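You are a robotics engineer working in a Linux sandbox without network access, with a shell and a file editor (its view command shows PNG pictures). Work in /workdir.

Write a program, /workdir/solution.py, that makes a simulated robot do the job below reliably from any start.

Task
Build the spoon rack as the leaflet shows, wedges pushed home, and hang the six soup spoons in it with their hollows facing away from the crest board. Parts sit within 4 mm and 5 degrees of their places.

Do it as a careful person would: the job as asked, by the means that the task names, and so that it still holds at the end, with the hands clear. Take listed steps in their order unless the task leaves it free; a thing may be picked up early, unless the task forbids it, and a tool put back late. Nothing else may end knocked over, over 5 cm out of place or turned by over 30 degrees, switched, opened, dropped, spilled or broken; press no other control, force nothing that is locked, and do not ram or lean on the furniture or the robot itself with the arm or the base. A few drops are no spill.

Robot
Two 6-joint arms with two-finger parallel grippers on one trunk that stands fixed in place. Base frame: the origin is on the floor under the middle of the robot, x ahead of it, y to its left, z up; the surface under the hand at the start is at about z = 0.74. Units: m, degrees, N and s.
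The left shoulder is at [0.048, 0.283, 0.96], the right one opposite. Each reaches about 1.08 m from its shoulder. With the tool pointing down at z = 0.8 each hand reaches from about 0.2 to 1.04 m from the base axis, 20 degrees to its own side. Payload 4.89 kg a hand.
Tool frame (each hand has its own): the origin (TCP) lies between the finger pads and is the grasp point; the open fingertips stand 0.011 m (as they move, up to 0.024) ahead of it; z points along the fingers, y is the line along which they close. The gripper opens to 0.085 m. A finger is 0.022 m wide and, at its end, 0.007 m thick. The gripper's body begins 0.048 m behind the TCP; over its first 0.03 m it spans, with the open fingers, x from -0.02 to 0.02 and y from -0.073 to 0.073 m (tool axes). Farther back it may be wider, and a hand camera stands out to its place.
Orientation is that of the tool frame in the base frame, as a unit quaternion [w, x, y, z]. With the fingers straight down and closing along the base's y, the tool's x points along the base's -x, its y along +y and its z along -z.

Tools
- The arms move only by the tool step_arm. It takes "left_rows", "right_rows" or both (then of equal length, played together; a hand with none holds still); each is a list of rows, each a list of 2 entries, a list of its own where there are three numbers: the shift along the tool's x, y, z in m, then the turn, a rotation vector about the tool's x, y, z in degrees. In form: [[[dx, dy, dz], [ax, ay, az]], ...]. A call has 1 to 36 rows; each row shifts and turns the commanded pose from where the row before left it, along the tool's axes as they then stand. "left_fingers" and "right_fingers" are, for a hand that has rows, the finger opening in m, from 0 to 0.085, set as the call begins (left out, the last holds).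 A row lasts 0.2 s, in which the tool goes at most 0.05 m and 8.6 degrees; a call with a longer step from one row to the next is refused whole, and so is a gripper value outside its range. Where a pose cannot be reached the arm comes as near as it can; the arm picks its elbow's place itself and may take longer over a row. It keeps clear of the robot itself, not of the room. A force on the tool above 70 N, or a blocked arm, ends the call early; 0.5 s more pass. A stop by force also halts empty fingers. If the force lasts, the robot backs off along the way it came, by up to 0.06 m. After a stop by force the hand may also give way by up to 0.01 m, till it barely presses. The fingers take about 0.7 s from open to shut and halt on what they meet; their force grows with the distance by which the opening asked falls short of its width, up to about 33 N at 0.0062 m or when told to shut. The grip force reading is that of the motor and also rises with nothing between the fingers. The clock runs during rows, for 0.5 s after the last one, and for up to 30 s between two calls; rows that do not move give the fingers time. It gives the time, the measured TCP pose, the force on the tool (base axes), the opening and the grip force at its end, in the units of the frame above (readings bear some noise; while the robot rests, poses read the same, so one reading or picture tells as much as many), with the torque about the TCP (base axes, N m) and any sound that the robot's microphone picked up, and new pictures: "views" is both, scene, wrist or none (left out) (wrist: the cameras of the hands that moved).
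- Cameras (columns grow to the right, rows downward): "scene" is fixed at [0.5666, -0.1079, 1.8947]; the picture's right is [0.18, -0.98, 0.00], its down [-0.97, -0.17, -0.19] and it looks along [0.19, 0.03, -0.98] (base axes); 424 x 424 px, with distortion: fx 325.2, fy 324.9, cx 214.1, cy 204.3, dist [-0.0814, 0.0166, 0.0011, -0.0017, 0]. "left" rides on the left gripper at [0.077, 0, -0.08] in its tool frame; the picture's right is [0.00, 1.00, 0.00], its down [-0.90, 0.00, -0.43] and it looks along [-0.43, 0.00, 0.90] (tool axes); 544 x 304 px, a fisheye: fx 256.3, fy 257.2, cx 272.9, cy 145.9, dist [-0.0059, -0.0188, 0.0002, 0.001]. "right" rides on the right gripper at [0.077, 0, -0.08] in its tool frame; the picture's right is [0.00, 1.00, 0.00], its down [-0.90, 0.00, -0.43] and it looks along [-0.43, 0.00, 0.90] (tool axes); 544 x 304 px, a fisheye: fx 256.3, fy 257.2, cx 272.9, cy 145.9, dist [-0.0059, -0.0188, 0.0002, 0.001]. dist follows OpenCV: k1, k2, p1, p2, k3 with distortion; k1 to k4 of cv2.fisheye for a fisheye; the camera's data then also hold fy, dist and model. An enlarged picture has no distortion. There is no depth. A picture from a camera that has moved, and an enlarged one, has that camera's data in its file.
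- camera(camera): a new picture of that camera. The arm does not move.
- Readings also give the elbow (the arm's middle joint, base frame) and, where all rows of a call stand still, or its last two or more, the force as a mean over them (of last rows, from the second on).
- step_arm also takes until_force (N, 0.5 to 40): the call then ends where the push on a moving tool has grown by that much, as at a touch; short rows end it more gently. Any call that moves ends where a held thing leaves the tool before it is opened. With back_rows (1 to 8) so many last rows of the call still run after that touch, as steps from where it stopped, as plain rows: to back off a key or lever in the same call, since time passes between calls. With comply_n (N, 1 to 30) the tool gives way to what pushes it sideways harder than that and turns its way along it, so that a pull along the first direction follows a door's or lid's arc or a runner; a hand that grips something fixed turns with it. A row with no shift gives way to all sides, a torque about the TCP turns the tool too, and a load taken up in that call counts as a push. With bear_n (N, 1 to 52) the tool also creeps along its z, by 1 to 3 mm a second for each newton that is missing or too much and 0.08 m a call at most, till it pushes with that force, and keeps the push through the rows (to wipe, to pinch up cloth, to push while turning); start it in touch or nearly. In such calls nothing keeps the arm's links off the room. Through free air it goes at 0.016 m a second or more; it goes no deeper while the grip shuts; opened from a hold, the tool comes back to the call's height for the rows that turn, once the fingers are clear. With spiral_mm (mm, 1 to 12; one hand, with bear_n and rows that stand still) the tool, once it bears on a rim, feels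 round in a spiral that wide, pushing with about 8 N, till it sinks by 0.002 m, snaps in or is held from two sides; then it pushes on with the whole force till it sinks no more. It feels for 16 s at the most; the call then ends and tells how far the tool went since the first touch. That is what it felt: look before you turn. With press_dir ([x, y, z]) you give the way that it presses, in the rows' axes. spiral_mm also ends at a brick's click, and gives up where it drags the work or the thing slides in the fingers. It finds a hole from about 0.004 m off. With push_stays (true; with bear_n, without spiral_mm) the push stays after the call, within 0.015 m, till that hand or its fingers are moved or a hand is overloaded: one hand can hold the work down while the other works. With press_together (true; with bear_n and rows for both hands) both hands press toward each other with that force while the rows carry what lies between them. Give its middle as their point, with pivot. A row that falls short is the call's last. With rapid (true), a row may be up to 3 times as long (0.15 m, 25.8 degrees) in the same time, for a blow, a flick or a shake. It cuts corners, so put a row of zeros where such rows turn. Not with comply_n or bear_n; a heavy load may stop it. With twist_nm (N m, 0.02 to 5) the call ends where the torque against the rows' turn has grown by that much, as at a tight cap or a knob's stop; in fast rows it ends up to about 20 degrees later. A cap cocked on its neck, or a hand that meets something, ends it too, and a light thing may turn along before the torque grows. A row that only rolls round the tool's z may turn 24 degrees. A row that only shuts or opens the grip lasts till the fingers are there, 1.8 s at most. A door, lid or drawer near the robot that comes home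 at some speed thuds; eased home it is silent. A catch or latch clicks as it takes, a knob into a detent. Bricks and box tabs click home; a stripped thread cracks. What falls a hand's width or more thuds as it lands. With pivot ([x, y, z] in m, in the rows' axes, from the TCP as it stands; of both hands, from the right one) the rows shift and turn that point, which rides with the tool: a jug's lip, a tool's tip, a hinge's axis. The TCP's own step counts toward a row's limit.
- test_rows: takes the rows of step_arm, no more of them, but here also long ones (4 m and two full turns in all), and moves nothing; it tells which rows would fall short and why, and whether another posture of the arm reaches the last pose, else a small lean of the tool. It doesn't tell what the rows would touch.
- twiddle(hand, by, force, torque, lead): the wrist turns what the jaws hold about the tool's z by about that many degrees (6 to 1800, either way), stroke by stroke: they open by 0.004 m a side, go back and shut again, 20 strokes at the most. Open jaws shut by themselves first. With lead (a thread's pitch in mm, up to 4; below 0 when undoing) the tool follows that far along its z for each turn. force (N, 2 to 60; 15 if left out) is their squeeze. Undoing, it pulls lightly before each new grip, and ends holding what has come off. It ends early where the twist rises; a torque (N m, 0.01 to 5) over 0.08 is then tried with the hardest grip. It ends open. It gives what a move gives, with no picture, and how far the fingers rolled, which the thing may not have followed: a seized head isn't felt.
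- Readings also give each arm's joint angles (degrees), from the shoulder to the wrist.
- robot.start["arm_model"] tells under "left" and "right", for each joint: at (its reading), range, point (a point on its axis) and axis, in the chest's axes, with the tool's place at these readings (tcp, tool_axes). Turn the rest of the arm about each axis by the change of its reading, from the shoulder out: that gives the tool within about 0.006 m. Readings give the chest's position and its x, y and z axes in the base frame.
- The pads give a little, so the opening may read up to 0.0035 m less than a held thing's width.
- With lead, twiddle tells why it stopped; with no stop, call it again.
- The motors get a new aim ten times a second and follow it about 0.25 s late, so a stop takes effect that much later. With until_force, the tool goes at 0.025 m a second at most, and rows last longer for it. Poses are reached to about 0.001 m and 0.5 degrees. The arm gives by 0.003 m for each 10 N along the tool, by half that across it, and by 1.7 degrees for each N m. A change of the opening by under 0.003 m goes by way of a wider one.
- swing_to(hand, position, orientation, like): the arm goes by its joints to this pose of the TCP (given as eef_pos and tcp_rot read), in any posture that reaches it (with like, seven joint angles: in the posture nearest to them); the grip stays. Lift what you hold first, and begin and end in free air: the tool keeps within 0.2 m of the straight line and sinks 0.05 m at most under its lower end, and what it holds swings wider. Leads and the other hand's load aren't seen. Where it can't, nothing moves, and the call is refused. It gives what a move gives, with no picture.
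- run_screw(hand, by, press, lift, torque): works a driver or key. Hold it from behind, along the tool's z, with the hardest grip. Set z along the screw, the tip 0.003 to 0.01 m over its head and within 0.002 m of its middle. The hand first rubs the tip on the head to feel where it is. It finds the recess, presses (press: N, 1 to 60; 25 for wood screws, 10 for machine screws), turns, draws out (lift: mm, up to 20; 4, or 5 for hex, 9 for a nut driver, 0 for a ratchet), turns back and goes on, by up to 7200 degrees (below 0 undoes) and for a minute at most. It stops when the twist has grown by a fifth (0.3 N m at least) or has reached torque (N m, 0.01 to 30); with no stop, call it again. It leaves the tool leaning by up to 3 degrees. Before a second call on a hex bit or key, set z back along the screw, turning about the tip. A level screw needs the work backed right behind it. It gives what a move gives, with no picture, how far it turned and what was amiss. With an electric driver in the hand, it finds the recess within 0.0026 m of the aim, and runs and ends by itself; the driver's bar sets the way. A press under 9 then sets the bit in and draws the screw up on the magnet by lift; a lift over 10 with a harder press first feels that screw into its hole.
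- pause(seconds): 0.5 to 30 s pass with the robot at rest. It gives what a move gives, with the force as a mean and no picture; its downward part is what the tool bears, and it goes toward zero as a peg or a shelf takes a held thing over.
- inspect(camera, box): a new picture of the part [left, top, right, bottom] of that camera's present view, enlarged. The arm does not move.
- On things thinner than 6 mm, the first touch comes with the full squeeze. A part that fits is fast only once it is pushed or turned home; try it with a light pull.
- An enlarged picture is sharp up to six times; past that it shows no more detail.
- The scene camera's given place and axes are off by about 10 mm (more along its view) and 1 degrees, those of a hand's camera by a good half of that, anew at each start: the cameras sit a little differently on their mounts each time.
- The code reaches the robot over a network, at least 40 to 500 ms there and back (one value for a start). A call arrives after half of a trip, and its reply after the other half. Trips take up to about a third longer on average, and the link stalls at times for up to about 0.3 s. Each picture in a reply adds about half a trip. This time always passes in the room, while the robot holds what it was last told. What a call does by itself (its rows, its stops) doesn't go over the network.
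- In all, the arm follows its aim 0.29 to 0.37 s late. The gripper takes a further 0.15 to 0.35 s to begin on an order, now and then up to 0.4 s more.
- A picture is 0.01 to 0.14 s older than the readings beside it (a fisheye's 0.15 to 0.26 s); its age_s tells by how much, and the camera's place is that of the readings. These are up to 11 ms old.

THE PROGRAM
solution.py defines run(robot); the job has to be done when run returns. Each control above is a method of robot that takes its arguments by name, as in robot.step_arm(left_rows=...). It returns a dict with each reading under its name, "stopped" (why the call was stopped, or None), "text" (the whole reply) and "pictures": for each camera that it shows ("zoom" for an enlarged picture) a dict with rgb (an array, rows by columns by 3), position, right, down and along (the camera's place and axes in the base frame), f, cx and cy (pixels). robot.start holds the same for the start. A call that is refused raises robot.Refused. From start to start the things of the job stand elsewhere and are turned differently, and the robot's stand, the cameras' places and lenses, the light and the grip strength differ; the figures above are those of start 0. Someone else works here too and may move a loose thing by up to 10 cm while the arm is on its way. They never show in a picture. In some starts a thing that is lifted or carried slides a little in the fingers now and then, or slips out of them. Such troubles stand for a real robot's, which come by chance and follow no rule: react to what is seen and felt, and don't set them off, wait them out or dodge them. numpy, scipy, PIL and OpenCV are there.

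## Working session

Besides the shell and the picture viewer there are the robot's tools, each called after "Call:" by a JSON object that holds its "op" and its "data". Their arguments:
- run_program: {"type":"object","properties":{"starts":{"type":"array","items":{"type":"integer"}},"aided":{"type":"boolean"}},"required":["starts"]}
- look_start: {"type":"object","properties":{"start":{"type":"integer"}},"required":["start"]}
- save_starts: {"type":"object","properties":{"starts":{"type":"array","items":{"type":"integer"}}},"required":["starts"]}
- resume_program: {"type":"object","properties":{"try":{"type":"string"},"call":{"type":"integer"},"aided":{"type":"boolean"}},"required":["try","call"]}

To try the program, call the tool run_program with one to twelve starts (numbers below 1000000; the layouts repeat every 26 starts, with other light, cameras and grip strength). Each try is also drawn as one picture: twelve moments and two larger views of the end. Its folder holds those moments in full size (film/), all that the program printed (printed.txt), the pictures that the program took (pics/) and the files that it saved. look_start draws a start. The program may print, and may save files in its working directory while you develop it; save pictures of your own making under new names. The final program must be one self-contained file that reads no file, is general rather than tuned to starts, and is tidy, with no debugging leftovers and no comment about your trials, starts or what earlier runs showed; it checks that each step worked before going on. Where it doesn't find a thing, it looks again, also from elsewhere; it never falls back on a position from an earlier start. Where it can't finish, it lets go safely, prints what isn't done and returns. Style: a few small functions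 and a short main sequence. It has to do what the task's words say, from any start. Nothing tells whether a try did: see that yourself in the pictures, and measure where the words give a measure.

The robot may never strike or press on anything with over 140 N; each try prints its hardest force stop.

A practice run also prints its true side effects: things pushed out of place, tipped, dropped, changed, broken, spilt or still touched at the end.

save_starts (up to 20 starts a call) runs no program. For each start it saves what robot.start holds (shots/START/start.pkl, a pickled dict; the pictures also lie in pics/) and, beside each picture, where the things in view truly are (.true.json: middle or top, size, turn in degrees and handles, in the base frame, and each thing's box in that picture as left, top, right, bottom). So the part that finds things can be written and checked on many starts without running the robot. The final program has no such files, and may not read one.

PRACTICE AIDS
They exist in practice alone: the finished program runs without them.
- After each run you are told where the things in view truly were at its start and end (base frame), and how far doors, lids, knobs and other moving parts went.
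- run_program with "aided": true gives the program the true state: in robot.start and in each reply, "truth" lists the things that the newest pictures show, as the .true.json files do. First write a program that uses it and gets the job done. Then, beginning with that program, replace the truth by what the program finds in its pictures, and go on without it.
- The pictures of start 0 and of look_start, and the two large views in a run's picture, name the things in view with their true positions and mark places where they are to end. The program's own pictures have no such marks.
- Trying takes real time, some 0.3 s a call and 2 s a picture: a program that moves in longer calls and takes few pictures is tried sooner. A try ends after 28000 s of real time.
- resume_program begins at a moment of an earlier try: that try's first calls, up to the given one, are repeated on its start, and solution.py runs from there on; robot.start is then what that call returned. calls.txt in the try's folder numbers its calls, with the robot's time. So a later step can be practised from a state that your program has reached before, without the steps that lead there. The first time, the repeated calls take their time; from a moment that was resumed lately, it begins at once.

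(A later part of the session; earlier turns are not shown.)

Call:
{"op": "run_program", "data": {"starts": [26,27,28,29,30,31,32,33,35,36,39,41], "aided": true}}

```text
start 26: the program ran to its end; ended at 1769 s after 671 calls; force stops 0; side effects: none; picture: runs/019_start26/film.png
truly, at the start (base frame, m): rack foot middle [0.9, 0.028, 0.751], turned 84.0 degrees; rack side middle [0.892, 0.226, 0.852], turned -95.0 degrees; rack side middle [0.9, 0.306, 0.852], turned -95.0 degrees; rack shelf middle [0.69, 0.043, 0.759], turned -96.0 degrees; wedge middle [0.78, 0.233, 0.746], turned -34.0 degrees; wedge middle [0.687, 0.412, 0.746], turned 174.0 degrees; rack shelf middle [0.755, -0.026, 0.76], turned -92.0 degrees; wedge middle [0.715, 0.269, 0.746], turned 50.0 degrees; wedge middle [0.78, 0.317, 0.746], turned 70.0 degrees; crest board middle [0.905, 0.386, 0.791], turned -5.0 degrees; short cherry soup spoon middle [0.908, -0.229, 0.76], turned 0.0 degrees; short cherry soup spoon middle [0.953, -0.329, 0.76], turned -80.0 degrees; short cherry soup spoon middle [0.922, -0.501, 0.746], turned 159.0 degrees; long ash soup spoon middle [0.739, -0.223, 0.76], turned -3.0 degrees; long ash soup spoon middle [0.735, -0.301, 0.76], turned -3.0 degrees; long ash soup spoon middle [0.731, -0.444, 0.75], turned 64.0 degrees
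truly, at the end (base frame, m): rack foot middle [0.879, 0.051, 0.751], turned 95.0 degrees; rack side middle [0.889, -0.049, 0.847], turned -85.0 degrees; rack side middle [0.873, 0.151, 0.847], turned -85.0 degrees; rack shelf middle [0.893, 0.052, 0.906], turned -85.0 degrees; wedge middle [0.885, 0.151, 0.918], turned 95.0 degrees; wedge middle [0.847, -0.052, 0.868], turned -85.0 degrees; rack shelf middle [0.84, 0.048, 0.856], turned -85.0 degrees; wedge middle [0.831, 0.147, 0.868], turned 98.0 degrees; wedge middle [0.901, -0.047, 0.918], turned -85.0 degrees; crest board middle [0.935, 0.055, 0.956], turned -85.0 degrees; short cherry soup spoon middle [0.835, 0.103, 0.86], turned -4.0 degrees; short cherry soup spoon middle [0.843, -0.007, 0.86], turned 13.0 degrees; short cherry soup spoon middle [0.838, 0.048, 0.86], turned 2.0 degrees; long ash soup spoon middle [0.896, -0.003, 0.906], turned -173.0 degrees; long ash soup spoon middle [0.887, 0.107, 0.906], turned -4.0 degrees; long ash soup spoon middle [0.892, 0.052, 0.906], turned -87.0 degrees
the rack is built and the spoons hang in it

start 27: the program ran to its end; ended at 1706 s after 601 calls; force stops 0; side effects: none; picture: runs/019_start27/film.png
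truly, at the start (base frame, m): rack foot middle [0.622, 0.591, 0.751], turned -33.0 degrees; rack side middle [0.416, 0.767, 0.852], turned -39.0 degrees; rack side middle [0.353, 0.817, 0.852], turned -39.0 degrees; rack shelf middle [0.456, 0.44, 0.76], turned -43.0 degrees; wedge middle [0.348, 0.588, 0.746], turned -111.0 degrees; wedge middle [0.677, 0.856, 0.746], turned 167.0 degrees; rack shelf middle [0.508, 0.495, 0.76], turned -43.0 degrees; wedge middle [0.545, 0.934, 0.746], turned 140.0 degrees; wedge middle [0.158, 0.813, 0.746], turned 68.0 degrees; crest board middle [0.289, 0.865, 0.791], turned 51.0 degrees; short cherry soup spoon middle [0.779, 0.479, 0.76], turned 45.0 degrees; short cherry soup spoon middle [0.834, 0.424, 0.76], turned 45.0 degrees; short cherry soup spoon middle [0.92, 0.305, 0.75], turned 119.0 degrees; long ash soup spoon middle [0.666, 0.342, 0.76], turned 48.0 degrees; long ash soup spoon middle [0.724, 0.29, 0.76], turned 48.0 degrees; long ash soup spoon middle [0.838, 0.232, 0.755], turned -65.0 degrees
truly, at the end (base frame, m): rack foot middle [0.622, 0.591, 0.751], turned -33.0 degrees; rack side middle [0.708, 0.539, 0.847], turned -32.0 degrees; rack side middle [0.539, 0.646, 0.847], turned -33.0 degrees; rack shelf middle [0.631, 0.603, 0.906], turned -33.0 degrees; wedge middle [0.546, 0.656, 0.918], turned 147.0 degrees; wedge middle [0.713, 0.549, 0.918], turned -33.0 degrees; rack shelf middle [0.601, 0.557, 0.856], turned -32.0 degrees; wedge middle [0.685, 0.504, 0.868], turned -33.0 degrees; wedge middle [0.517, 0.611, 0.868], turned 147.0 degrees; crest board middle [0.652, 0.639, 0.956], turned -32.0 degrees; short cherry soup spoon middle [0.648, 0.528, 0.861], turned 57.0 degrees; short cherry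 soup spoon middle [0.555, 0.587, 0.861], turned 46.0 degrees; short cherry soup spoon middle [0.601, 0.557, 0.861], turned 61.0 degrees; long ash soup spoon middle [0.677, 0.573, 0.907], turned 70.0 degrees; long ash soup spoon middle [0.583, 0.632, 0.907], turned 58.0 degrees; long ash soup spoon middle [0.63, 0.602, 0.906], turned 78.0 degrees
the rack is built and the spoons hang in it

start 28: the program ran to its end; ended at 1834 s after 607 calls; force stops 0; side effects: none; picture: runs/019_start28/film.png
truly, at the start (base frame, m): rack foot middle [1.012, -0.03, 0.751], turned -178.0 degrees; rack side middle [0.895, 0.104, 0.852], turned -85.0 degrees; rack side middle [0.888, 0.184, 0.852], turned -85.0 degrees; rack shelf middle [0.681, -0.157, 0.76], turned -90.0 degrees; wedge middle [0.884, -0.176, 0.746], turned 32.0 degrees; wedge middle [0.735, 0.167, 0.746], turned 77.0 degrees; rack shelf middle [0.756, -0.157, 0.76], turned -90.0 degrees; wedge middle [0.852, 0.346, 0.746], turned 117.0 degrees; wedge middle [0.722, 0.1, 0.746], turned -18.0 degrees; crest board middle [0.88, 0.263, 0.791], turned 5.0 degrees; short cherry soup spoon middle [0.933, -0.415, 0.76], turned 180.0 degrees; short cherry soup spoon middle [0.918, -0.61, 0.746], turned -17.0 degrees; short cherry soup spoon middle [0.901, -0.51, 0.76], turned -6.0 degrees; long ash soup spoon middle [0.887, -0.206, 0.746], turned -139.0 degrees; long ash soup spoon middle [0.74, -0.436, 0.76], turned 3.0 degrees; long ash soup spoon middle [0.725, -0.574, 0.751], turned 90.0 degrees
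truly, at the end (base frame, m): rack foot middle [0.879, -0.069, 0.751], turned -84.0 degrees; rack side middle [0.892, -0.168, 0.847], turned -84.0 degrees; rack side middle [0.87, 0.031, 0.847], turned -84.0 degrees; rack shelf middle [0.893, -0.067, 0.906], turned -84.0 degrees; wedge middle [0.85, -0.172, 0.868], turned -84.0 degrees; wedge middle [0.828, 0.025, 0.868], turned 97.0 degrees; rack shelf middle [0.839, -0.073, 0.856], turned -84.0 degrees; wedge middle [0.882, 0.03, 0.918], turned 96.0 degrees; wedge middle [0.904, -0.166, 0.918], turned -83.0 degrees; crest board middle [0.934, -0.063, 0.956], turned -84.0 degrees; short cherry soup spoon middle [0.843, -0.128, 0.86], turned -29.0 degrees; short cherry soup spoon middle [0.838, -0.074, 0.861], turned 7.0 degrees; short cherry soup spoon middle [0.833, -0.019, 0.86], turned 4.0 degrees; long ash soup spoon middle [0.884, -0.013, 0.906], turned 47.0 degrees; long ash soup spoon middle [0.897, -0.122, 0.906], turned -82.0 degrees; long ash soup spoon middle [0.891, -0.067, 0.906], turned -14.0 degrees
the rack is built and the spoons hang in it

start 29: the program ran to its end; ended at 2700 s after 925 calls; force stops 0; side effects: rack short rest was pushed out of place; picture: runs/019_start29/film.png
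truly, at the start (base frame, m): rack foot middle [0.844, -0.026, 0.751], turned -89.0 degrees; rack side middle [0.813, 0.168, 0.852], turned -105.0 degrees; rack side middle [0.833, 0.246, 0.852], turned -105.0 degrees; rack shelf middle [0.627, -0.044, 0.76], turned 97.0 degrees; wedge middle [0.709, 0.423, 0.746], turned 4.0 degrees; wedge middle [1.065, 0.081, 0.746], turned 69.0 degrees; rack shelf middle [0.714, -0.051, 0.76], turned -94.0 degrees; wedge middle [0.618, 0.263, 0.746], turned -69.0 degrees; wedge middle [0.715, 0.156, 0.746], turned -82.0 degrees; crest board middle [0.851, 0.324, 0.791], turned -15.0 degrees; short cherry soup spoon middle [0.902, -0.198, 0.746], turned 9.0 degrees; short cherry soup spoon middle [0.959, -0.311, 0.746], turned -81.0 degrees; short cherry soup spoon middle [0.729, -0.325, 0.755], turned -9.0 degrees; long ash soup spoon middle [0.676, -0.232, 0.759], turned 0.0 degrees; long ash soup spoon middle [0.818, -0.506, 0.746], turned -164.0 degrees; long ash soup spoon middle [0.708, -0.418, 0.76], turned 0.0 degrees
truly, at the end (base frame, m): rack foot middle [0.843, -0.068, 0.751], turned -84.0 degrees; rack side middle [0.856, -0.168, 0.847], turned -84.0 degrees; rack side middle [0.835, 0.031, 0.847], turned -84.0 degrees; rack shelf middle [0.857, -0.067, 0.906], turned 96.0 degrees; wedge middle [0.847, 0.031, 0.918], turned 96.0 degrees; wedge middle [0.868, -0.166, 0.918], turned -84.0 degrees; rack shelf middle [0.804, -0.073, 0.856], turned -84.0 degrees; wedge middle [0.794, 0.026, 0.868], turned 96.0 degrees; wedge middle [0.814, -0.171, 0.868], turned -84.0 degrees; crest board middle [0.899, -0.063, 0.956], turned -84.0 degrees; short cherry soup spoon middle [0.798, -0.018, 0.86], turned 24.0 degrees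; short cherry soup spoon middle [1.017, -0.309, 0.748], turned -79.0 degrees; short cherry soup spoon middle [0.809, -0.128, 0.86], turned 30.0 degrees; long ash soup spoon middle [0.86, -0.122, 0.906], turned -51.0 degrees; long ash soup spoon middle [0.856, -0.067, 0.906], turned 180.0 degrees; long ash soup spoon middle [0.849, -0.013, 0.906], turned 7.0 degrees
the rack is built and the spoons hang in it

start 30: the program ran to its end; ended at 2103 s after 735 calls; force stops 0; side effects: none; picture: runs/019_start30/film.png
truly, at the start (base frame, m): rack foot middle [0.837, -0.022, 0.751], turned -92.0 degrees; rack side middle [0.798, 0.182, 0.852], turned -95.0 degrees; rack side middle [0.805, 0.261, 0.852], turned -95.0 degrees; rack shelf middle [0.625, -0.018, 0.76], turned -89.0 degrees; wedge middle [0.685, 0.162, 0.746], turned -169.0 degrees; wedge middle [0.66, 0.403, 0.746], turned -166.0 degrees; rack shelf middle [0.7, -0.016, 0.76], turned -89.0 degrees; wedge middle [0.661, 0.25, 0.746], turned 20.0 degrees; wedge middle [0.913, 0.452, 0.746], turned 40.0 degrees; crest board middle [0.81, 0.341, 0.791], turned -5.0 degrees; short cherry soup spoon middle [0.89, -0.295, 0.76], turned 0.0 degrees; short cherry soup spoon middle [0.937, -0.5, 0.756], turned -79.0 degrees; short cherry soup spoon middle [0.849, -0.471, 0.76], turned -67.0 degrees; long ash soup spoon middle [0.702, -0.253, 0.76], turned -8.0 degrees; long ash soup spoon middle [0.714, -0.337, 0.76], turned 0.0 degrees; long ash soup spoon middle [0.728, -0.472, 0.75], turned 120.0 degrees
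truly, at the end (base frame, m): rack foot middle [0.838, -0.043, 0.751], turned -90.0 degrees; rack side middle [0.839, -0.143, 0.847], turned -90.0 degrees; rack side middle [0.84, 0.057, 0.847], turned -90.0 degrees; rack shelf middle [0.851, -0.043, 0.906], turned -90.0 degrees; wedge middle [0.797, -0.142, 0.868], turned -90.0 degrees; wedge middle [0.852, 0.056, 0.918], turned 90.0 degrees; rack shelf middle [0.797, -0.043, 0.856], turned -91.0 degrees; wedge middle [0.798, 0.057, 0.868], turned 91.0 degrees; wedge middle [0.851, -0.142, 0.918], turned -90.0 degrees; crest board middle [0.893, -0.043, 0.956], turned -90.0 degrees; short cherry soup spoon middle [0.797, -0.098, 0.86], turned 26.0 degrees; short cherry soup spoon middle [0.797, -0.043, 0.86], turned 3.0 degrees; short cherry soup spoon middle [0.798, 0.012, 0.86], turned -6.0 degrees; long ash soup spoon middle [0.85, -0.098, 0.906], turned -173.0 degrees; long ash soup spoon middle [0.85, 0.012, 0.906], turned 154.0 degrees; long ash soup spoon middle [0.85, -0.043, 0.906], turned -34.0 degrees
a wedge may not be quite home
a wedge may not be quite home
the rack is built and the spoons hang in it

start 31: the program ran to its end; ended at 1713 s after 590 calls; force stops 0; side effects: none; picture: runs/019_start31/film.png
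truly, at the start (base frame, m): rack foot middle [0.866, -0.053, 0.751], turned 89.0 degrees; rack side middle [0.906, 0.124, 0.852], turned -91.0 degrees; rack side middle [0.907, 0.204, 0.852], turned -91.0 degrees; rack shelf middle [0.649, 0.002, 0.76], turned 99.0 degrees; wedge middle [0.697, 0.313, 0.746], turned -93.0 degrees; wedge middle [0.847, 0.464, 0.746], turned -180.0 degrees; rack shelf middle [0.741, -0.042, 0.76], turned -92.0 degrees; wedge middle [0.754, 0.168, 0.746], turned 46.0 degrees; wedge middle [0.696, 0.395, 0.746], turned 144.0 degrees; crest board middle [0.906, 0.284, 0.791], turned -1.0 degrees; short cherry soup spoon middle [0.858, -0.282, 0.758], turned -120.0 degrees; short cherry soup spoon middle [0.968, -0.407, 0.746], turned 87.0 degrees; short cherry soup spoon middle [0.841, -0.482, 0.758], turned 87.0 degrees; long ash soup spoon middle [0.694, -0.254, 0.76], turned 4.0 degrees; long ash soup spoon middle [0.699, -0.332, 0.76], turned 4.0 degrees; long ash soup spoon middle [0.675, -0.479, 0.75], turned 80.0 degrees
truly, at the end (base frame, m): rack foot middle [0.866, -0.053, 0.751], turned 89.0 degrees; rack side middle [0.865, -0.153, 0.847], turned -91.0 degrees; rack side middle [0.87, 0.047, 0.847], turned -91.0 degrees; rack shelf middle [0.88, -0.054, 0.906], turned 89.0 degrees; wedge middle [0.823, -0.152, 0.868], turned -93.0 degrees; wedge middle [0.882, 0.046, 0.918], turned 89.0 degrees; rack shelf middle [0.826, -0.053, 0.856], turned -91.0 degrees; wedge middle [0.828, 0.047, 0.868], turned 89.0 degrees; wedge middle [0.877, -0.153, 0.918], turned -91.0 degrees; crest board middle [0.921, -0.054, 0.956], turned -91.0 degrees; short cherry soup spoon middle [0.823, -0.108, 0.86], turned 23.0 degrees;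 short cherry soup spoon middle [0.824, -0.053, 0.861], turned -10.0 degrees; short cherry soup spoon middle [0.827, 0.002, 0.861], turned 10.0 degrees; long ash soup spoon middle [0.877, -0.109, 0.906], turned 124.0 degrees; long ash soup spoon middle [0.881, 0.001, 0.906], turned 79.0 degrees; long ash soup spoon middle [0.881, -0.054, 0.906], turned 61.0 degrees
the rack is built and the spoons hang in it

start 32: the program ran to its end; ended at 1790 s after 642 calls; force stops 0; side effects: none; picture: runs/019_start32/film.png
truly, at the start (base frame, m): rack foot middle [0.895, -0.024, 0.751], turned -86.0 degrees; rack side middle [0.889, 0.17, 0.852], turned -105.0 degrees; rack side middle [0.909, 0.248, 0.852], turned -105.0 degrees; rack shelf middle [0.676, -0.043, 0.76], turned -89.0 degrees; wedge middle [0.698, 0.28, 0.746], turned -42.0 degrees; wedge middle [0.781, 0.182, 0.746], turned 88.0 degrees; rack shelf middle [0.751, -0.042, 0.76], turned -89.0 degrees; wedge middle [0.78, 0.446, 0.746], turned -158.0 degrees; wedge middle [0.746, 0.357, 0.746], turned 152.0 degrees; crest board middle [0.927, 0.325, 0.791], turned -15.0 degrees; short cherry soup spoon middle [0.873, -0.318, 0.746], turned -89.0 degrees; short cherry soup spoon middle [0.913, -0.198, 0.746], turned 177.0 degrees; short cherry soup spoon middle [0.963, -0.456, 0.76], turned -4.0 degrees; long ash soup spoon middle [0.72, -0.251, 0.759], turned -21.0 degrees; long ash soup spoon middle [0.673, -0.417, 0.746], turned 95.0 degrees; long ash soup spoon middle [0.808, -0.485, 0.756], turned 70.0 degrees
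truly, at the end (base frame, m): rack foot middle [0.895, -0.024, 0.751], turned -85.0 degrees; rack side middle [0.906, -0.123, 0.847], turned -85.0 degrees; rack side middle [0.89, 0.076, 0.847], turned -85.0 degrees; rack shelf middle [0.909, -0.023, 0.906], turned -85.0 degrees; wedge middle [0.864, -0.126, 0.868], turned -85.0 degrees; wedge middle [0.848, 0.072, 0.868], turned 94.0 degrees; rack shelf middle [0.856, -0.027, 0.856], turned -85.0 degrees; wedge middle [0.902, 0.076, 0.918], turned 95.0 degrees; wedge middle [0.918, -0.122, 0.918], turned -85.0 degrees; crest board middle [0.951, -0.02, 0.956], turned -86.0 degrees; short cherry soup spoon middle [0.854, -0.027, 0.861], turned -6.0 degrees; short cherry soup spoon middle [0.86, -0.082, 0.86], turned -10.0 degrees; short cherry soup spoon middle [0.851, 0.028, 0.86], turned 23.0 degrees; long ash soup spoon middle [0.913, -0.077, 0.906], turned -176.0 degrees; long ash soup spoon middle [0.907, -0.023, 0.906], turned -168.0 degrees; long ash soup spoon middle [0.902, 0.032, 0.907], turned 13.0 degrees
the rack is built and the spoons hang in it

start 33: the program ran to its end; ended at 2060 s after 678 calls; force stops 0; side effects: none; picture: runs/019_start33/film.png
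truly, at the start (base frame, m): rack foot middle [0.945, -0.023, 0.751], turned -87.0 degrees; rack side middle [0.887, 0.18, 0.852], turned -90.0 degrees; rack side middle [0.887, 0.26, 0.852], turned -90.0 degrees; rack shelf middle [0.689, -0.053, 0.76], turned -94.0 degrees; wedge middle [0.82, 0.049, 0.746], turned -95.0 degrees; wedge middle [1.066, 0.082, 0.746], turned 54.0 degrees; rack shelf middle [0.764, -0.059, 0.76], turned -94.0 degrees; wedge middle [0.773, 0.227, 0.746], turned -76.0 degrees; wedge middle [0.928, 0.412, 0.746], turned -24.0 degrees; crest board middle [0.885, 0.34, 0.791], turned 0.0 degrees; short cherry soup spoon middle [0.926, -0.243, 0.76], turned 1.0 degrees; short cherry soup spoon middle [0.797, -0.52, 0.746], turned 153.0 degrees; short cherry soup spoon middle [0.936, -0.347, 0.76], turned 9.0 degrees; long ash soup spoon middle [0.742, -0.26, 0.76], turned 0.0 degrees; long ash soup spoon middle [0.742, -0.338, 0.76], turned 0.0 degrees; long ash soup spoon middle [0.743, -0.416, 0.76], turned 0.0 degrees
truly, at the end (base frame, m): rack foot middle [0.896, -0.001, 0.751], turned -86.0 degrees; rack side middle [0.906, -0.101, 0.847], turned -86.0 degrees; rack side middle [0.89, 0.098, 0.847], turned -86.0 degrees; rack shelf middle [0.91, -0.001, 0.906], turned -85.0 degrees; wedge middle [0.864, -0.104, 0.868], turned -86.0 degrees; wedge middle [1.066, 0.082, 0.746], turned 54.0 degrees; rack shelf middle [0.856, -0.005, 0.856], turned -85.0 degrees; wedge middle [0.848, 0.094, 0.868], turned 95.0 degrees; wedge middle [0.917, -0.1, 0.918], turned -85.0 degrees; crest board middle [0.952, 0.002, 0.956], turned -86.0 degrees; short cherry soup spoon middle [0.86, -0.06, 0.86], turned 17.0 degrees; short cherry soup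 spoon middle [0.855, -0.005, 0.861], turned -5.0 degrees; short cherry soup spoon middle [0.85, 0.05, 0.86], turned -1.0 degrees; long ash soup spoon middle [0.913, -0.055, 0.906], turned -156.0 degrees; long ash soup spoon middle [0.904, 0.054, 0.906], turned 35.0 degrees; long ash soup spoon middle [0.907, 0.0, 0.906], turned -94.0 degrees
the rack is built and the spoons hang in it

start 35: the program ran to its end; ended at 1848 s after 647 calls; force stops 0; side effects: none; picture: runs/019_start35/film.png
truly, at the start (base frame, m): rack foot middle [0.874, -0.081, 0.751], turned -87.0 degrees; rack side middle [0.882, 0.126, 0.852], turned -78.0 degrees; rack side middle [0.865, 0.204, 0.852], turned -78.0 degrees; rack shelf middle [0.63, -0.088, 0.76], turned -90.0 degrees; wedge middle [0.692, 0.441, 0.746], turned -40.0 degrees; wedge middle [0.889, 0.359, 0.746], turned -157.0 degrees; rack shelf middle [0.705, -0.087, 0.76], turned -90.0 degrees; wedge middle [0.681, 0.345, 0.746], turned -43.0 degrees; wedge middle [0.702, 0.081, 0.746], turned -155.0 degrees; crest board middle [0.847, 0.282, 0.791], turned 12.0 degrees; short cherry soup spoon middle [0.831, -0.483, 0.757], turned 154.0 degrees; short cherry soup spoon middle [0.911, -0.326, 0.753], turned 84.0 degrees; short cherry soup spoon middle [0.964, -0.498, 0.746], turned 100.0 degrees; long ash soup spoon middle [0.783, -0.311, 0.76], turned 0.0 degrees; long ash soup spoon middle [0.684, -0.395, 0.76], turned -3.0 degrees; long ash soup spoon middle [0.666, -0.536, 0.755], turned 121.0 degrees
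truly, at the end (base frame, m): rack foot middle [0.874, -0.081, 0.751], turned -88.0 degrees; rack side middle [0.88, -0.18, 0.847], turned -88.0 degrees; rack side middle [0.872, 0.019, 0.847], turned -88.0 degrees; rack shelf middle [0.889, -0.08, 0.906], turned -88.0 degrees; wedge middle [0.83, 0.017, 0.868], turned 92.0 degrees; wedge middle [0.884, 0.019, 0.918], turned 90.0 degrees; rack shelf middle [0.834, -0.082, 0.856], turned -87.0 degrees; wedge middle [0.892, -0.179, 0.918], turned -88.0 degrees; wedge middle [0.839, -0.182, 0.868], turned -88.0 degrees; crest board middle [0.93, -0.079, 0.956], turned 92.0 degrees; short cherry soup spoon middle [0.837, -0.137, 0.861], turned -14.0 degrees; short cherry soup spoon middle [0.833, -0.082, 0.861], turned 2.0 degrees; short cherry soup spoon middle [0.831, -0.027, 0.86], turned 6.0 degrees; long ash soup spoon middle [0.89, -0.136, 0.906], turned 162.0 degrees; long ash soup spoon middle [0.884, -0.026, 0.906], turned 96.0 degrees; long ash soup spoon middle [0.889, -0.08, 0.906], turned -55.0 degrees
the rack is built and the spoons hang in it

start 36: the program ran to its end; ended at 2367 s after 819 calls; force stops 0; side effects: none; picture: runs/019_start36/film.png
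truly, at the start (base frame, m): rack foot middle [0.847, -0.042, 0.751], turned -92.0 degrees; rack side middle [0.893, 0.156, 0.852], turned -86.0 degrees; rack side middle [0.887, 0.235, 0.852], turned -86.0 degrees; rack shelf middle [0.649, 0.013, 0.76], turned -89.0 degrees; wedge middle [0.776, 0.257, 0.746], turned 54.0 degrees; wedge middle [0.888, 0.428, 0.746], turned -130.0 degrees; rack shelf middle [0.722, -0.002, 0.76], turned 93.0 degrees; wedge middle [0.68, 0.211, 0.746], turned -40.0 degrees; wedge middle [0.681, 0.284, 0.746], turned -45.0 degrees; crest board middle [0.879, 0.315, 0.791], turned 4.0 degrees; short cherry soup spoon middle [0.914, -0.227, 0.76], turned 17.0 degrees; short cherry soup spoon middle [0.93, -0.386, 0.76], turned 50.0 degrees; short cherry soup spoon middle [0.933, -0.496, 0.746], turned 180.0 degrees; long ash soup spoon middle [0.709, -0.298, 0.76], turned -5.0 degrees; long ash soup spoon middle [0.686, -0.378, 0.76], turned 179.0 degrees; long ash soup spoon middle [0.704, -0.531, 0.753], turned 133.0 degrees
truly, at the end (base frame, m): rack foot middle [0.848, -0.039, 0.751], turned -92.0 degrees; rack side middle [0.846, -0.139, 0.847], turned -92.0 degrees; rack side middle [0.853, 0.061, 0.847], turned -92.0 degrees; rack shelf middle [0.862, -0.039, 0.906], turned -92.0 degrees; wedge middle [0.864, 0.061, 0.918], turned 86.0 degrees; wedge middle [0.811, 0.063, 0.868], turned 92.0 degrees; rack shelf middle [0.808, -0.037, 0.856], turned 88.0 degrees; wedge middle [0.858, -0.139, 0.918], turned -89.0 degrees; wedge middle [0.804, -0.137, 0.868], turned -91.0 degrees; crest board middle [0.904, -0.04, 0.956], turned -92.0 degrees; short cherry soup spoon middle [0.81, 0.018, 0.86], turned 11.0 degrees;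 short cherry soup spoon middle [0.805, -0.092, 0.861], turned 7.0 degrees; short cherry soup spoon middle [0.806, -0.037, 0.86], turned 4.0 degrees; long ash soup spoon middle [0.86, -0.094, 0.906], turned 155.0 degrees; long ash soup spoon middle [0.862, -0.038, 0.906], turned -65.0 degrees; long ash soup spoon middle [0.863, 0.016, 0.907], turned -31.0 degrees
the rack is built and the spoons hang in it

start 39: the program ran to its end; ended at 2317 s after 792 calls; force stops 0; side effects: none; picture: runs/019_start39/film.png
truly, at the start (base frame, m): rack foot middle [0.664, -0.565, 0.751], turned -134.0 degrees; rack side middle [0.799, -0.372, 0.852], turned -132.0 degrees; rack side middle [0.852, -0.312, 0.852], turned -132.0 degrees; rack shelf middle [0.535, -0.381, 0.76], turned 48.0 degrees; wedge middle [0.778, -0.467, 0.746], turned -46.0 degrees; wedge middle [0.947, -0.58, 0.746], turned -21.0 degrees; rack shelf middle [0.54, -0.473, 0.76], turned -136.0 degrees; wedge middle [0.974, -0.184, 0.746], turned 98.0 degrees; wedge middle [0.697, -0.329, 0.746], turned -134.0 degrees; crest board middle [0.904, -0.251, 0.791], turned -42.0 degrees; short cherry soup spoon middle [0.538, -0.749, 0.75], turned 41.0 degrees; short cherry soup spoon middle [0.423, -0.824, 0.76], turned -49.0 degrees; short cherry soup spoon middle [0.328, -0.876, 0.755], turned 39.0 degrees; long ash soup spoon middle [0.407, -0.605, 0.76], turned -43.0 degrees; long ash soup spoon middle [0.354, -0.662, 0.76], turned -43.0 degrees; long ash soup spoon middle [0.272, -0.732, 0.758], turned 156.0 degrees
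truly, at the end (base frame, m): rack foot middle [0.677, -0.55, 0.751], turned -133.0 degrees; rack side middle [0.611, -0.625, 0.847], turned -133.0 degrees; rack side middle [0.746, -0.478, 0.847], turned -133.0 degrees; rack shelf middle [0.687, -0.559, 0.906], turned 47.0 degrees; wedge middle [0.58, -0.596, 0.868], turned -133.0 degrees; wedge middle [0.754, -0.487, 0.918], turned 47.0 degrees; rack shelf middle [0.648, -0.523, 0.856], turned -133.0 degrees; wedge middle [0.62, -0.632, 0.918], turned -133.0 degrees; wedge middle [0.715, -0.45, 0.868], turned 47.0 degrees; crest board middle [0.718, -0.588, 0.956], turned 47.0 degrees; short cherry soup spoon middle [0.647, -0.523, 0.861], turned -40.0 degrees; short cherry soup spoon middle [0.61, -0.563, 0.861], turned -51.0 degrees; short cherry soup spoon middle [0.685, -0.482, 0.86], turned -63.0 degrees; long ash soup spoon middle [0.649, -0.599, 0.906], turned 78.0 degrees; long ash soup spoon middle [0.725, -0.519, 0.906], turned 136.0 degrees; long ash soup spoon middle [0.686, -0.559, 0.906], turned 95.0 degrees
the rack is built and the spoons hang in it

start 41: the program ran to its end; ended at 1440 s after 474 calls; force stops 0; side effects: none; picture: runs/019_start41/film.png
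truly, at the start (base frame, m): rack foot middle [0.9, 0.036, 0.751], turned -172.0 degrees; rack side middle [0.852, 0.2, 0.852], turned -91.0 degrees; rack side middle [0.854, 0.28, 0.852], turned -91.0 degrees; rack shelf middle [0.67, 0.137, 0.758], turned 88.0 degrees; wedge middle [0.667, 0.137, 0.746], turned 180.0 degrees; wedge middle [0.741, 0.28, 0.746], turned 126.0 degrees; rack shelf middle [0.72, -0.066, 0.76], turned -93.0 degrees; wedge middle [0.952, 0.416, 0.746], turned 104.0 degrees; wedge middle [0.657, 0.453, 0.746], turned -179.0 degrees; crest board middle [0.854, 0.36, 0.791], turned -1.0 degrees; short cherry soup spoon middle [0.848, -0.144, 0.746], turned 72.0 degrees; short cherry soup spoon middle [0.879, -0.3, 0.755], turned 127.0 degrees; short cherry soup spoon middle [0.915, -0.509, 0.746], turned 24.0 degrees; long ash soup spoon middle [0.69, -0.264, 0.76], turned 5.0 degrees; long ash soup spoon middle [0.697, -0.341, 0.76], turned 5.0 degrees; long ash soup spoon middle [0.772, -0.466, 0.746], turned -116.0 degrees
truly, at the end (base frame, m): rack foot middle [0.838, -0.013, 0.751], turned -93.0 degrees; rack side middle [0.835, -0.113, 0.847], turned -93.0 degrees; rack side middle [0.846, 0.086, 0.847], turned -93.0 degrees; rack shelf middle [0.853, -0.015, 0.906], turned 87.0 degrees; wedge middle [0.793, -0.11, 0.868], turned -93.0 degrees; wedge middle [0.847, -0.113, 0.918], turned -93.0 degrees; rack shelf middle [0.799, -0.012, 0.856], turned -93.0 degrees; wedge middle [0.858, 0.083, 0.918], turned 86.0 degrees; wedge middle [0.804, 0.087, 0.869], turned 87.0 degrees; crest board middle [0.982, 0.095, 0.784], turned -78.0 degrees; short cherry soup spoon middle [0.981, -0.294, 0.746], turned 84.0 degrees; short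 cherry soup spoon middle [0.879, -0.3, 0.755], turned 127.0 degrees; short cherry soup spoon middle [0.915, -0.509, 0.746], turned 24.0 degrees; long ash soup spoon middle [0.69, -0.264, 0.76], turned 5.0 degrees; long ash soup spoon middle [0.697, -0.341, 0.76], turned 5.0 degrees; long ash soup spoon middle [0.772, -0.466, 0.746], turned -116.0 degrees
giving up: the crest board is not where it was
not in the rack: the crest board, a long spoon, a long spoon, a long spoon, a short spoon, a short spoon, a short spoon
```

```bash
cd /workdir; python dev/sum.py 019
```

```text
26 t=1769 R16> 0:L20 1:L0+++ 2:L10 3:L20(rev) 4:L0>R50 5:L30+ 6:L0>R40 7:L0>L10 8:L50 9:R0 10:R0 11:R30 12:R10++++++++ 13:R0>L10 14:R40t>L10 end cpu385
    we [(99.8, 0), (99.8, 0), (99.5, 0), (99.1, 0)] sp [(144, 1), (144, 0), (144, 0), (98, -2), (98, -8), (98, -6)]
27 t=1706  0:L0 1:L0 2:L0 3:L10(rev) 4:L50[fingers did not get hold of wedge](rev) 4:L50[fingers did not get hold of wedge](rev) 4:L50 5:L50++++[a wedge did not go in](rev) 5:L50 6:L0 7:L0 8:L0++ 9:L10 10:L10 11:L0>L10 12:L30 13:L20 14:L20 end cpu419
    we [(100.2, 0), (99.0, 0), (99.2, 0), (99.1, 0)] sp [(145, -6), (145, -8), (144, -1), (99, -16), (99, -15), (99, -12)]
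28 t=1834 R33>R0>R16>R16> 0:R30+ 1:L10 2:L20 3:R40[shelf slipped out of right hand](rev) 3:R40(rev) 4:R50+ 5:L30 6:R0 7:L10 8:L60 9:R0 10:L0 11:R40 12:R10 13:R10 14:R24t>R10 end cpu453
    we [(99.4, 1), (98.8, 0), (99.1, 1), (98.1, 1)] sp [(144, 0), (144, -1), (144, 0), (98, -3), (98, -7), (99, -8)]
29 t=2700 R10>R16> 0:R30 1:L10++ 2:R0 3:R10(rev) 4:R30 5:L50 6:L10>R10++++[a wedge did not go in](rev) 6:L12>[fingers did not get hold of wedge](rev) 6:L45t>R10 7:[a wedge was not found](rev) 7:[a wedge was not found](rev) 7:L78>L10+ 8:L50 9:R0 10:[a long was not found](rev) 10:R24>L0 11:R40t>L0 12:R10 13:L10 14:R12t>[fingers did not get hold of short ](rev) 14:R12t>[fingers did not get hold of short ](rev) 14:R12t>[fingers did not get hold of short ](rev) 14:R12t>[fingers did not get hold of short ][SKIPPED a short ](rev) end cpu780
    we [(99.4, 0), (98.6, 0), (100.1, 1), (98.0, 180)] sp [(144, -1), (144, -2), (144, 0), (144, 2), (98, -8), (98, -7)]
30 t=2103  0:L20 1:L0 2:L0 3:R10(rev) 4:R50 5:[wedge is not where it was](rev) 5:L30^^^ 6:L0>R10 7:[a wedge was not found](rev)^^^ 7:L20++++[a wedge did not go in](rev) 7:L10+ 8:L50 9:R0 10:R0 11:R20 12:R10 13:R12>L10 14:R24>L10++ end cpu449
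    we [(99.0, 0), (129.0, 0), (99.0, 0), (100.0, 0), (99.0, 1)] sp [(144, 2), (144, 2), (144, -2), (98, -3), (98, -8), (98, -6)]
31 t=1713  0:L30++++ 1:L10 2:R0 3:R20(rev) 4:R40 5:[wedge is not where it was](rev) 5:L30 6:L0>R10 7:L20[wedge slipped out of left hand](rev) 7:L20 8:L60+ 9:R0 10:R0+ 11:R30 12:R10 13:R30 14:R10++ end cpu395
    we [(99.7, 0), (99.3, 0), (99.8, 0), (99.3, 0)] sp [(144, 1), (144, 0), (144, -1), (98, -5), (99, -16), (99, -4)]
32 t=1790 R0> 0:L40 1:L10+ 2:R10 3:L40+(rev) 4:L0>R50 5:L40 6:L0>R40 7:L20+ 8:L60 9:R20>L0 10:R30 11:R48>L0 12:[short is not where it was](rev) 12:R10 13:R24t>L10++ 14:R10 end cpu408
    we [(98.9, 1), (99.7, 0), (99.6, 0), (99.0, 1)] sp [(144, 5), (145, -5), (144, 1), (145, -5), (98, -7), (98, -5), (99, -5)]
33 t=2060 L0>R16>R16> 0:L40 1:L10 2:L10 3:L40(rev) 4:R50 5:L0>L50 6:L0>R40 7:[no grip brings wedge nearer to its pla](rev) 7:[no grip brings wedge nearer to its pla](rev) 7:[no grip brings wedge nearer to its pla](rev) 7:[no grip brings wedge nearer to its pla][SKIPPED a wedge](rev) 8:L60 9:R0 10:R0 11:R0 12:R0>L10++ 13:R0>L10 14:R40t>L10 end cpu599
    we [(100.5, 0), (98.1, 0), (100.2, 0)] sp [(144, 2), (144, -1), (144, 0), (98, -6), (98, -9), (99, -10)]
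35 t=1848  0:R30 1:L10 2:R0 3:R20(rev) 4:R50 5:L50 6:L0>R10 7:L0>L20[wedge slipped out of left hand](rev) 7:L20 8:R60 9:R0 10:R0 11:R20 12:R30 13:R16>L10++ 14:R16>L10[short slipped out of left hand](rev) 14:R10 end cpu462
    we [(99.7, 0), (99.5, 0), (98.6, 1), (99.6, 0)] sp [(144, 3), (144, 0), (144, -1), (99, -17), (98, -10), (99, -4)]
36 t=2367  0:L30 1:L10 2:R0[shelf slipped out of right hand](rev) 2:[no grip brings shelf nearer to its pla](rev) 2:R30 3:R20+(rev) 4:[wedge is not where it was](rev) 4:L0>R40+ 5:L30+ 6:L0>R10+ 7:L0>L10 8:L50+++++++++++[crest board did not go in](rev) 8: 9:R0 10:R30 11:R40 12:R10 13:R16>[short slipped out of right hand](rev) 13:R10>R10 14:R33t>R10 end cpu611
    we [(99.5, 0), (100.6, 0), (99.6, 0), (97.5, 1), (100.5, 0)] sp [(144, 3), (145, -5), (144, -1), (99, -6), (98, -7), (98, -6)]
39 t=2317 R0> 0:R0+ 1:R0 2:R10 3:R0++(rev) 4:R50 5:R30+ 6:R0>R10++++[a wedge did not go in](rev) 6:R10[fingers did not get hold of wedge](rev) 6:R10[fingers did not get hold of wedge](rev) 6:R12t>R10 7:R0t>R10^ 8:R0 9:R20 10:R10 11:R45t>[fingers did not get hold of long ](rev) 11:[a long was not found](rev) 11:R12>R10 12:R20 13:R24>R10 14:R10++ end cpu592
    we [(99.8, 0), (99.1, 0), (98.8, 0), (98.6, 1)] sp [(144, 1), (144, 2), (144, 2), (99, -12), (98, -5), (99, -11)]
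41 t=1440 [short is not where it was](rev)R10>L16> 0:L20 1:L0 2:L0 3:R20+(rev) 4:R50 5:L50 6:L0>R10 7:L12>L10 8:L50[crest board slipped out of left hand](rev) 8:[crest board is not where it was](rev) 8:[crest board is not where it was](rev) 8:[crest board is not where it was] end cpu454
    we [(99.2, 1), (98.1, 1), (99.4, 1), (96.9, 0)] sp []
```

```bash
cd /workdir; ls start0/pics runs/019_start26 runs/019_start26/film shots/0 shots/0/pics; cat shots/0/pics/*scene.true.json | head -c 1500
```

```text
runs/019_start26:
calls.txt
film
film.png
log.pkl
log.txt
pics
printed.txt
room.pkl
room_review204.pkl
solution.py

runs/019_start26/film:
00_0s.png
01_56s.png
02_97s.png
03_202s.png
04_296s.png
05_417s.png
06_602s.png
07_832s.png
08_1084s.png
09_1354s.png
10_1582s.png
11_1769s.png

shots/0:
pics
start.pkl

shots/0/pics:
000_left.json
000_left.png
000_left.true.json
000_right.json
000_right.png
000_right.true.json
000_scene.json
000_scene.png
000_scene.true.json

start0/pics:
000_left.json
000_left.png
000_right.json
000_right.png
000_scene.json
000_scene.png
{"time_s": 0.0, "things": [{"name": "rack foot", "centre": [0.9, 0.027, 0.751], "size": [0.25, 0.148, 0.022], "yaw": 84.0, "tilt": 0, "foot_top_z": [0.74, 0.762], "box": [159, 144, 234, 199]}, {"name": "rack side", "centre": [0.892, 0.226, 0.852], "size": [0.01, 0.136, 0.21], "yaw": -95.0, "tilt": 0, "foot_top_z": [0.747, 0.957], "box": [128, 125, 150, 182]}, {"name": "rack side", "centre": [0.9, 0.305, 0.852], "size": [0.01, 0.136, 0.21], "yaw": -95.0, "tilt": 0, "foot_top_z": [0.747, 0.957], "box": [106, 120, 130, 176]}, {"name": "rack shelf", "centre": [0.69, 0.043, 0.759], "size": [0.27, 0.044, 0.012], "yaw": -96.0, "tilt": 6, "foot_top_z": [0.74, 0.779], "box": [143, 210, 219, 242]}, {"name": "wedge", "centre":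 [0.78, 0.232, 0.746], "size": [0.048, 0.014, 0.012], "yaw": -34.0, "tilt": 0, "foot_top_z": [0.74, 0.752], "box": [131, 188, 143, 200]}, {"name": "wedge", "centre": [0.687, 0.412, 0.746], "size": [0.048, 0.014, 0.012], "yaw": 174.0, "tilt": 0, "foot_top_z": [0.74, 0.752], "box": [79, 204, 87, 218]}, {"name": "rack shelf", "centre": [0.755, -0.026, 0.76], "size": [0.27, 0.044, 0.012], "yaw": -92.0, "tilt": 0, "foot_top_z": [0.754, 0.766], "box": [166, 198, 242, 225]}, {"name": "wedge", "centre": [0.715, 0.268, 0.746], "size": [0.048, 0.014, 0.012], "yaw": 50.0, "tilt": 0, "foot_top_z": [0.74, 0.752], "box": [118, 203, 127, 216]}, {"name": "wedge", "centre": [0.78, 0.316, 0.746], "size": [0.048, 0.014, 0.012], "yaw": 70.0, "tilt": 0, "foot_top_z": [0.74, 0.752], "bo
```

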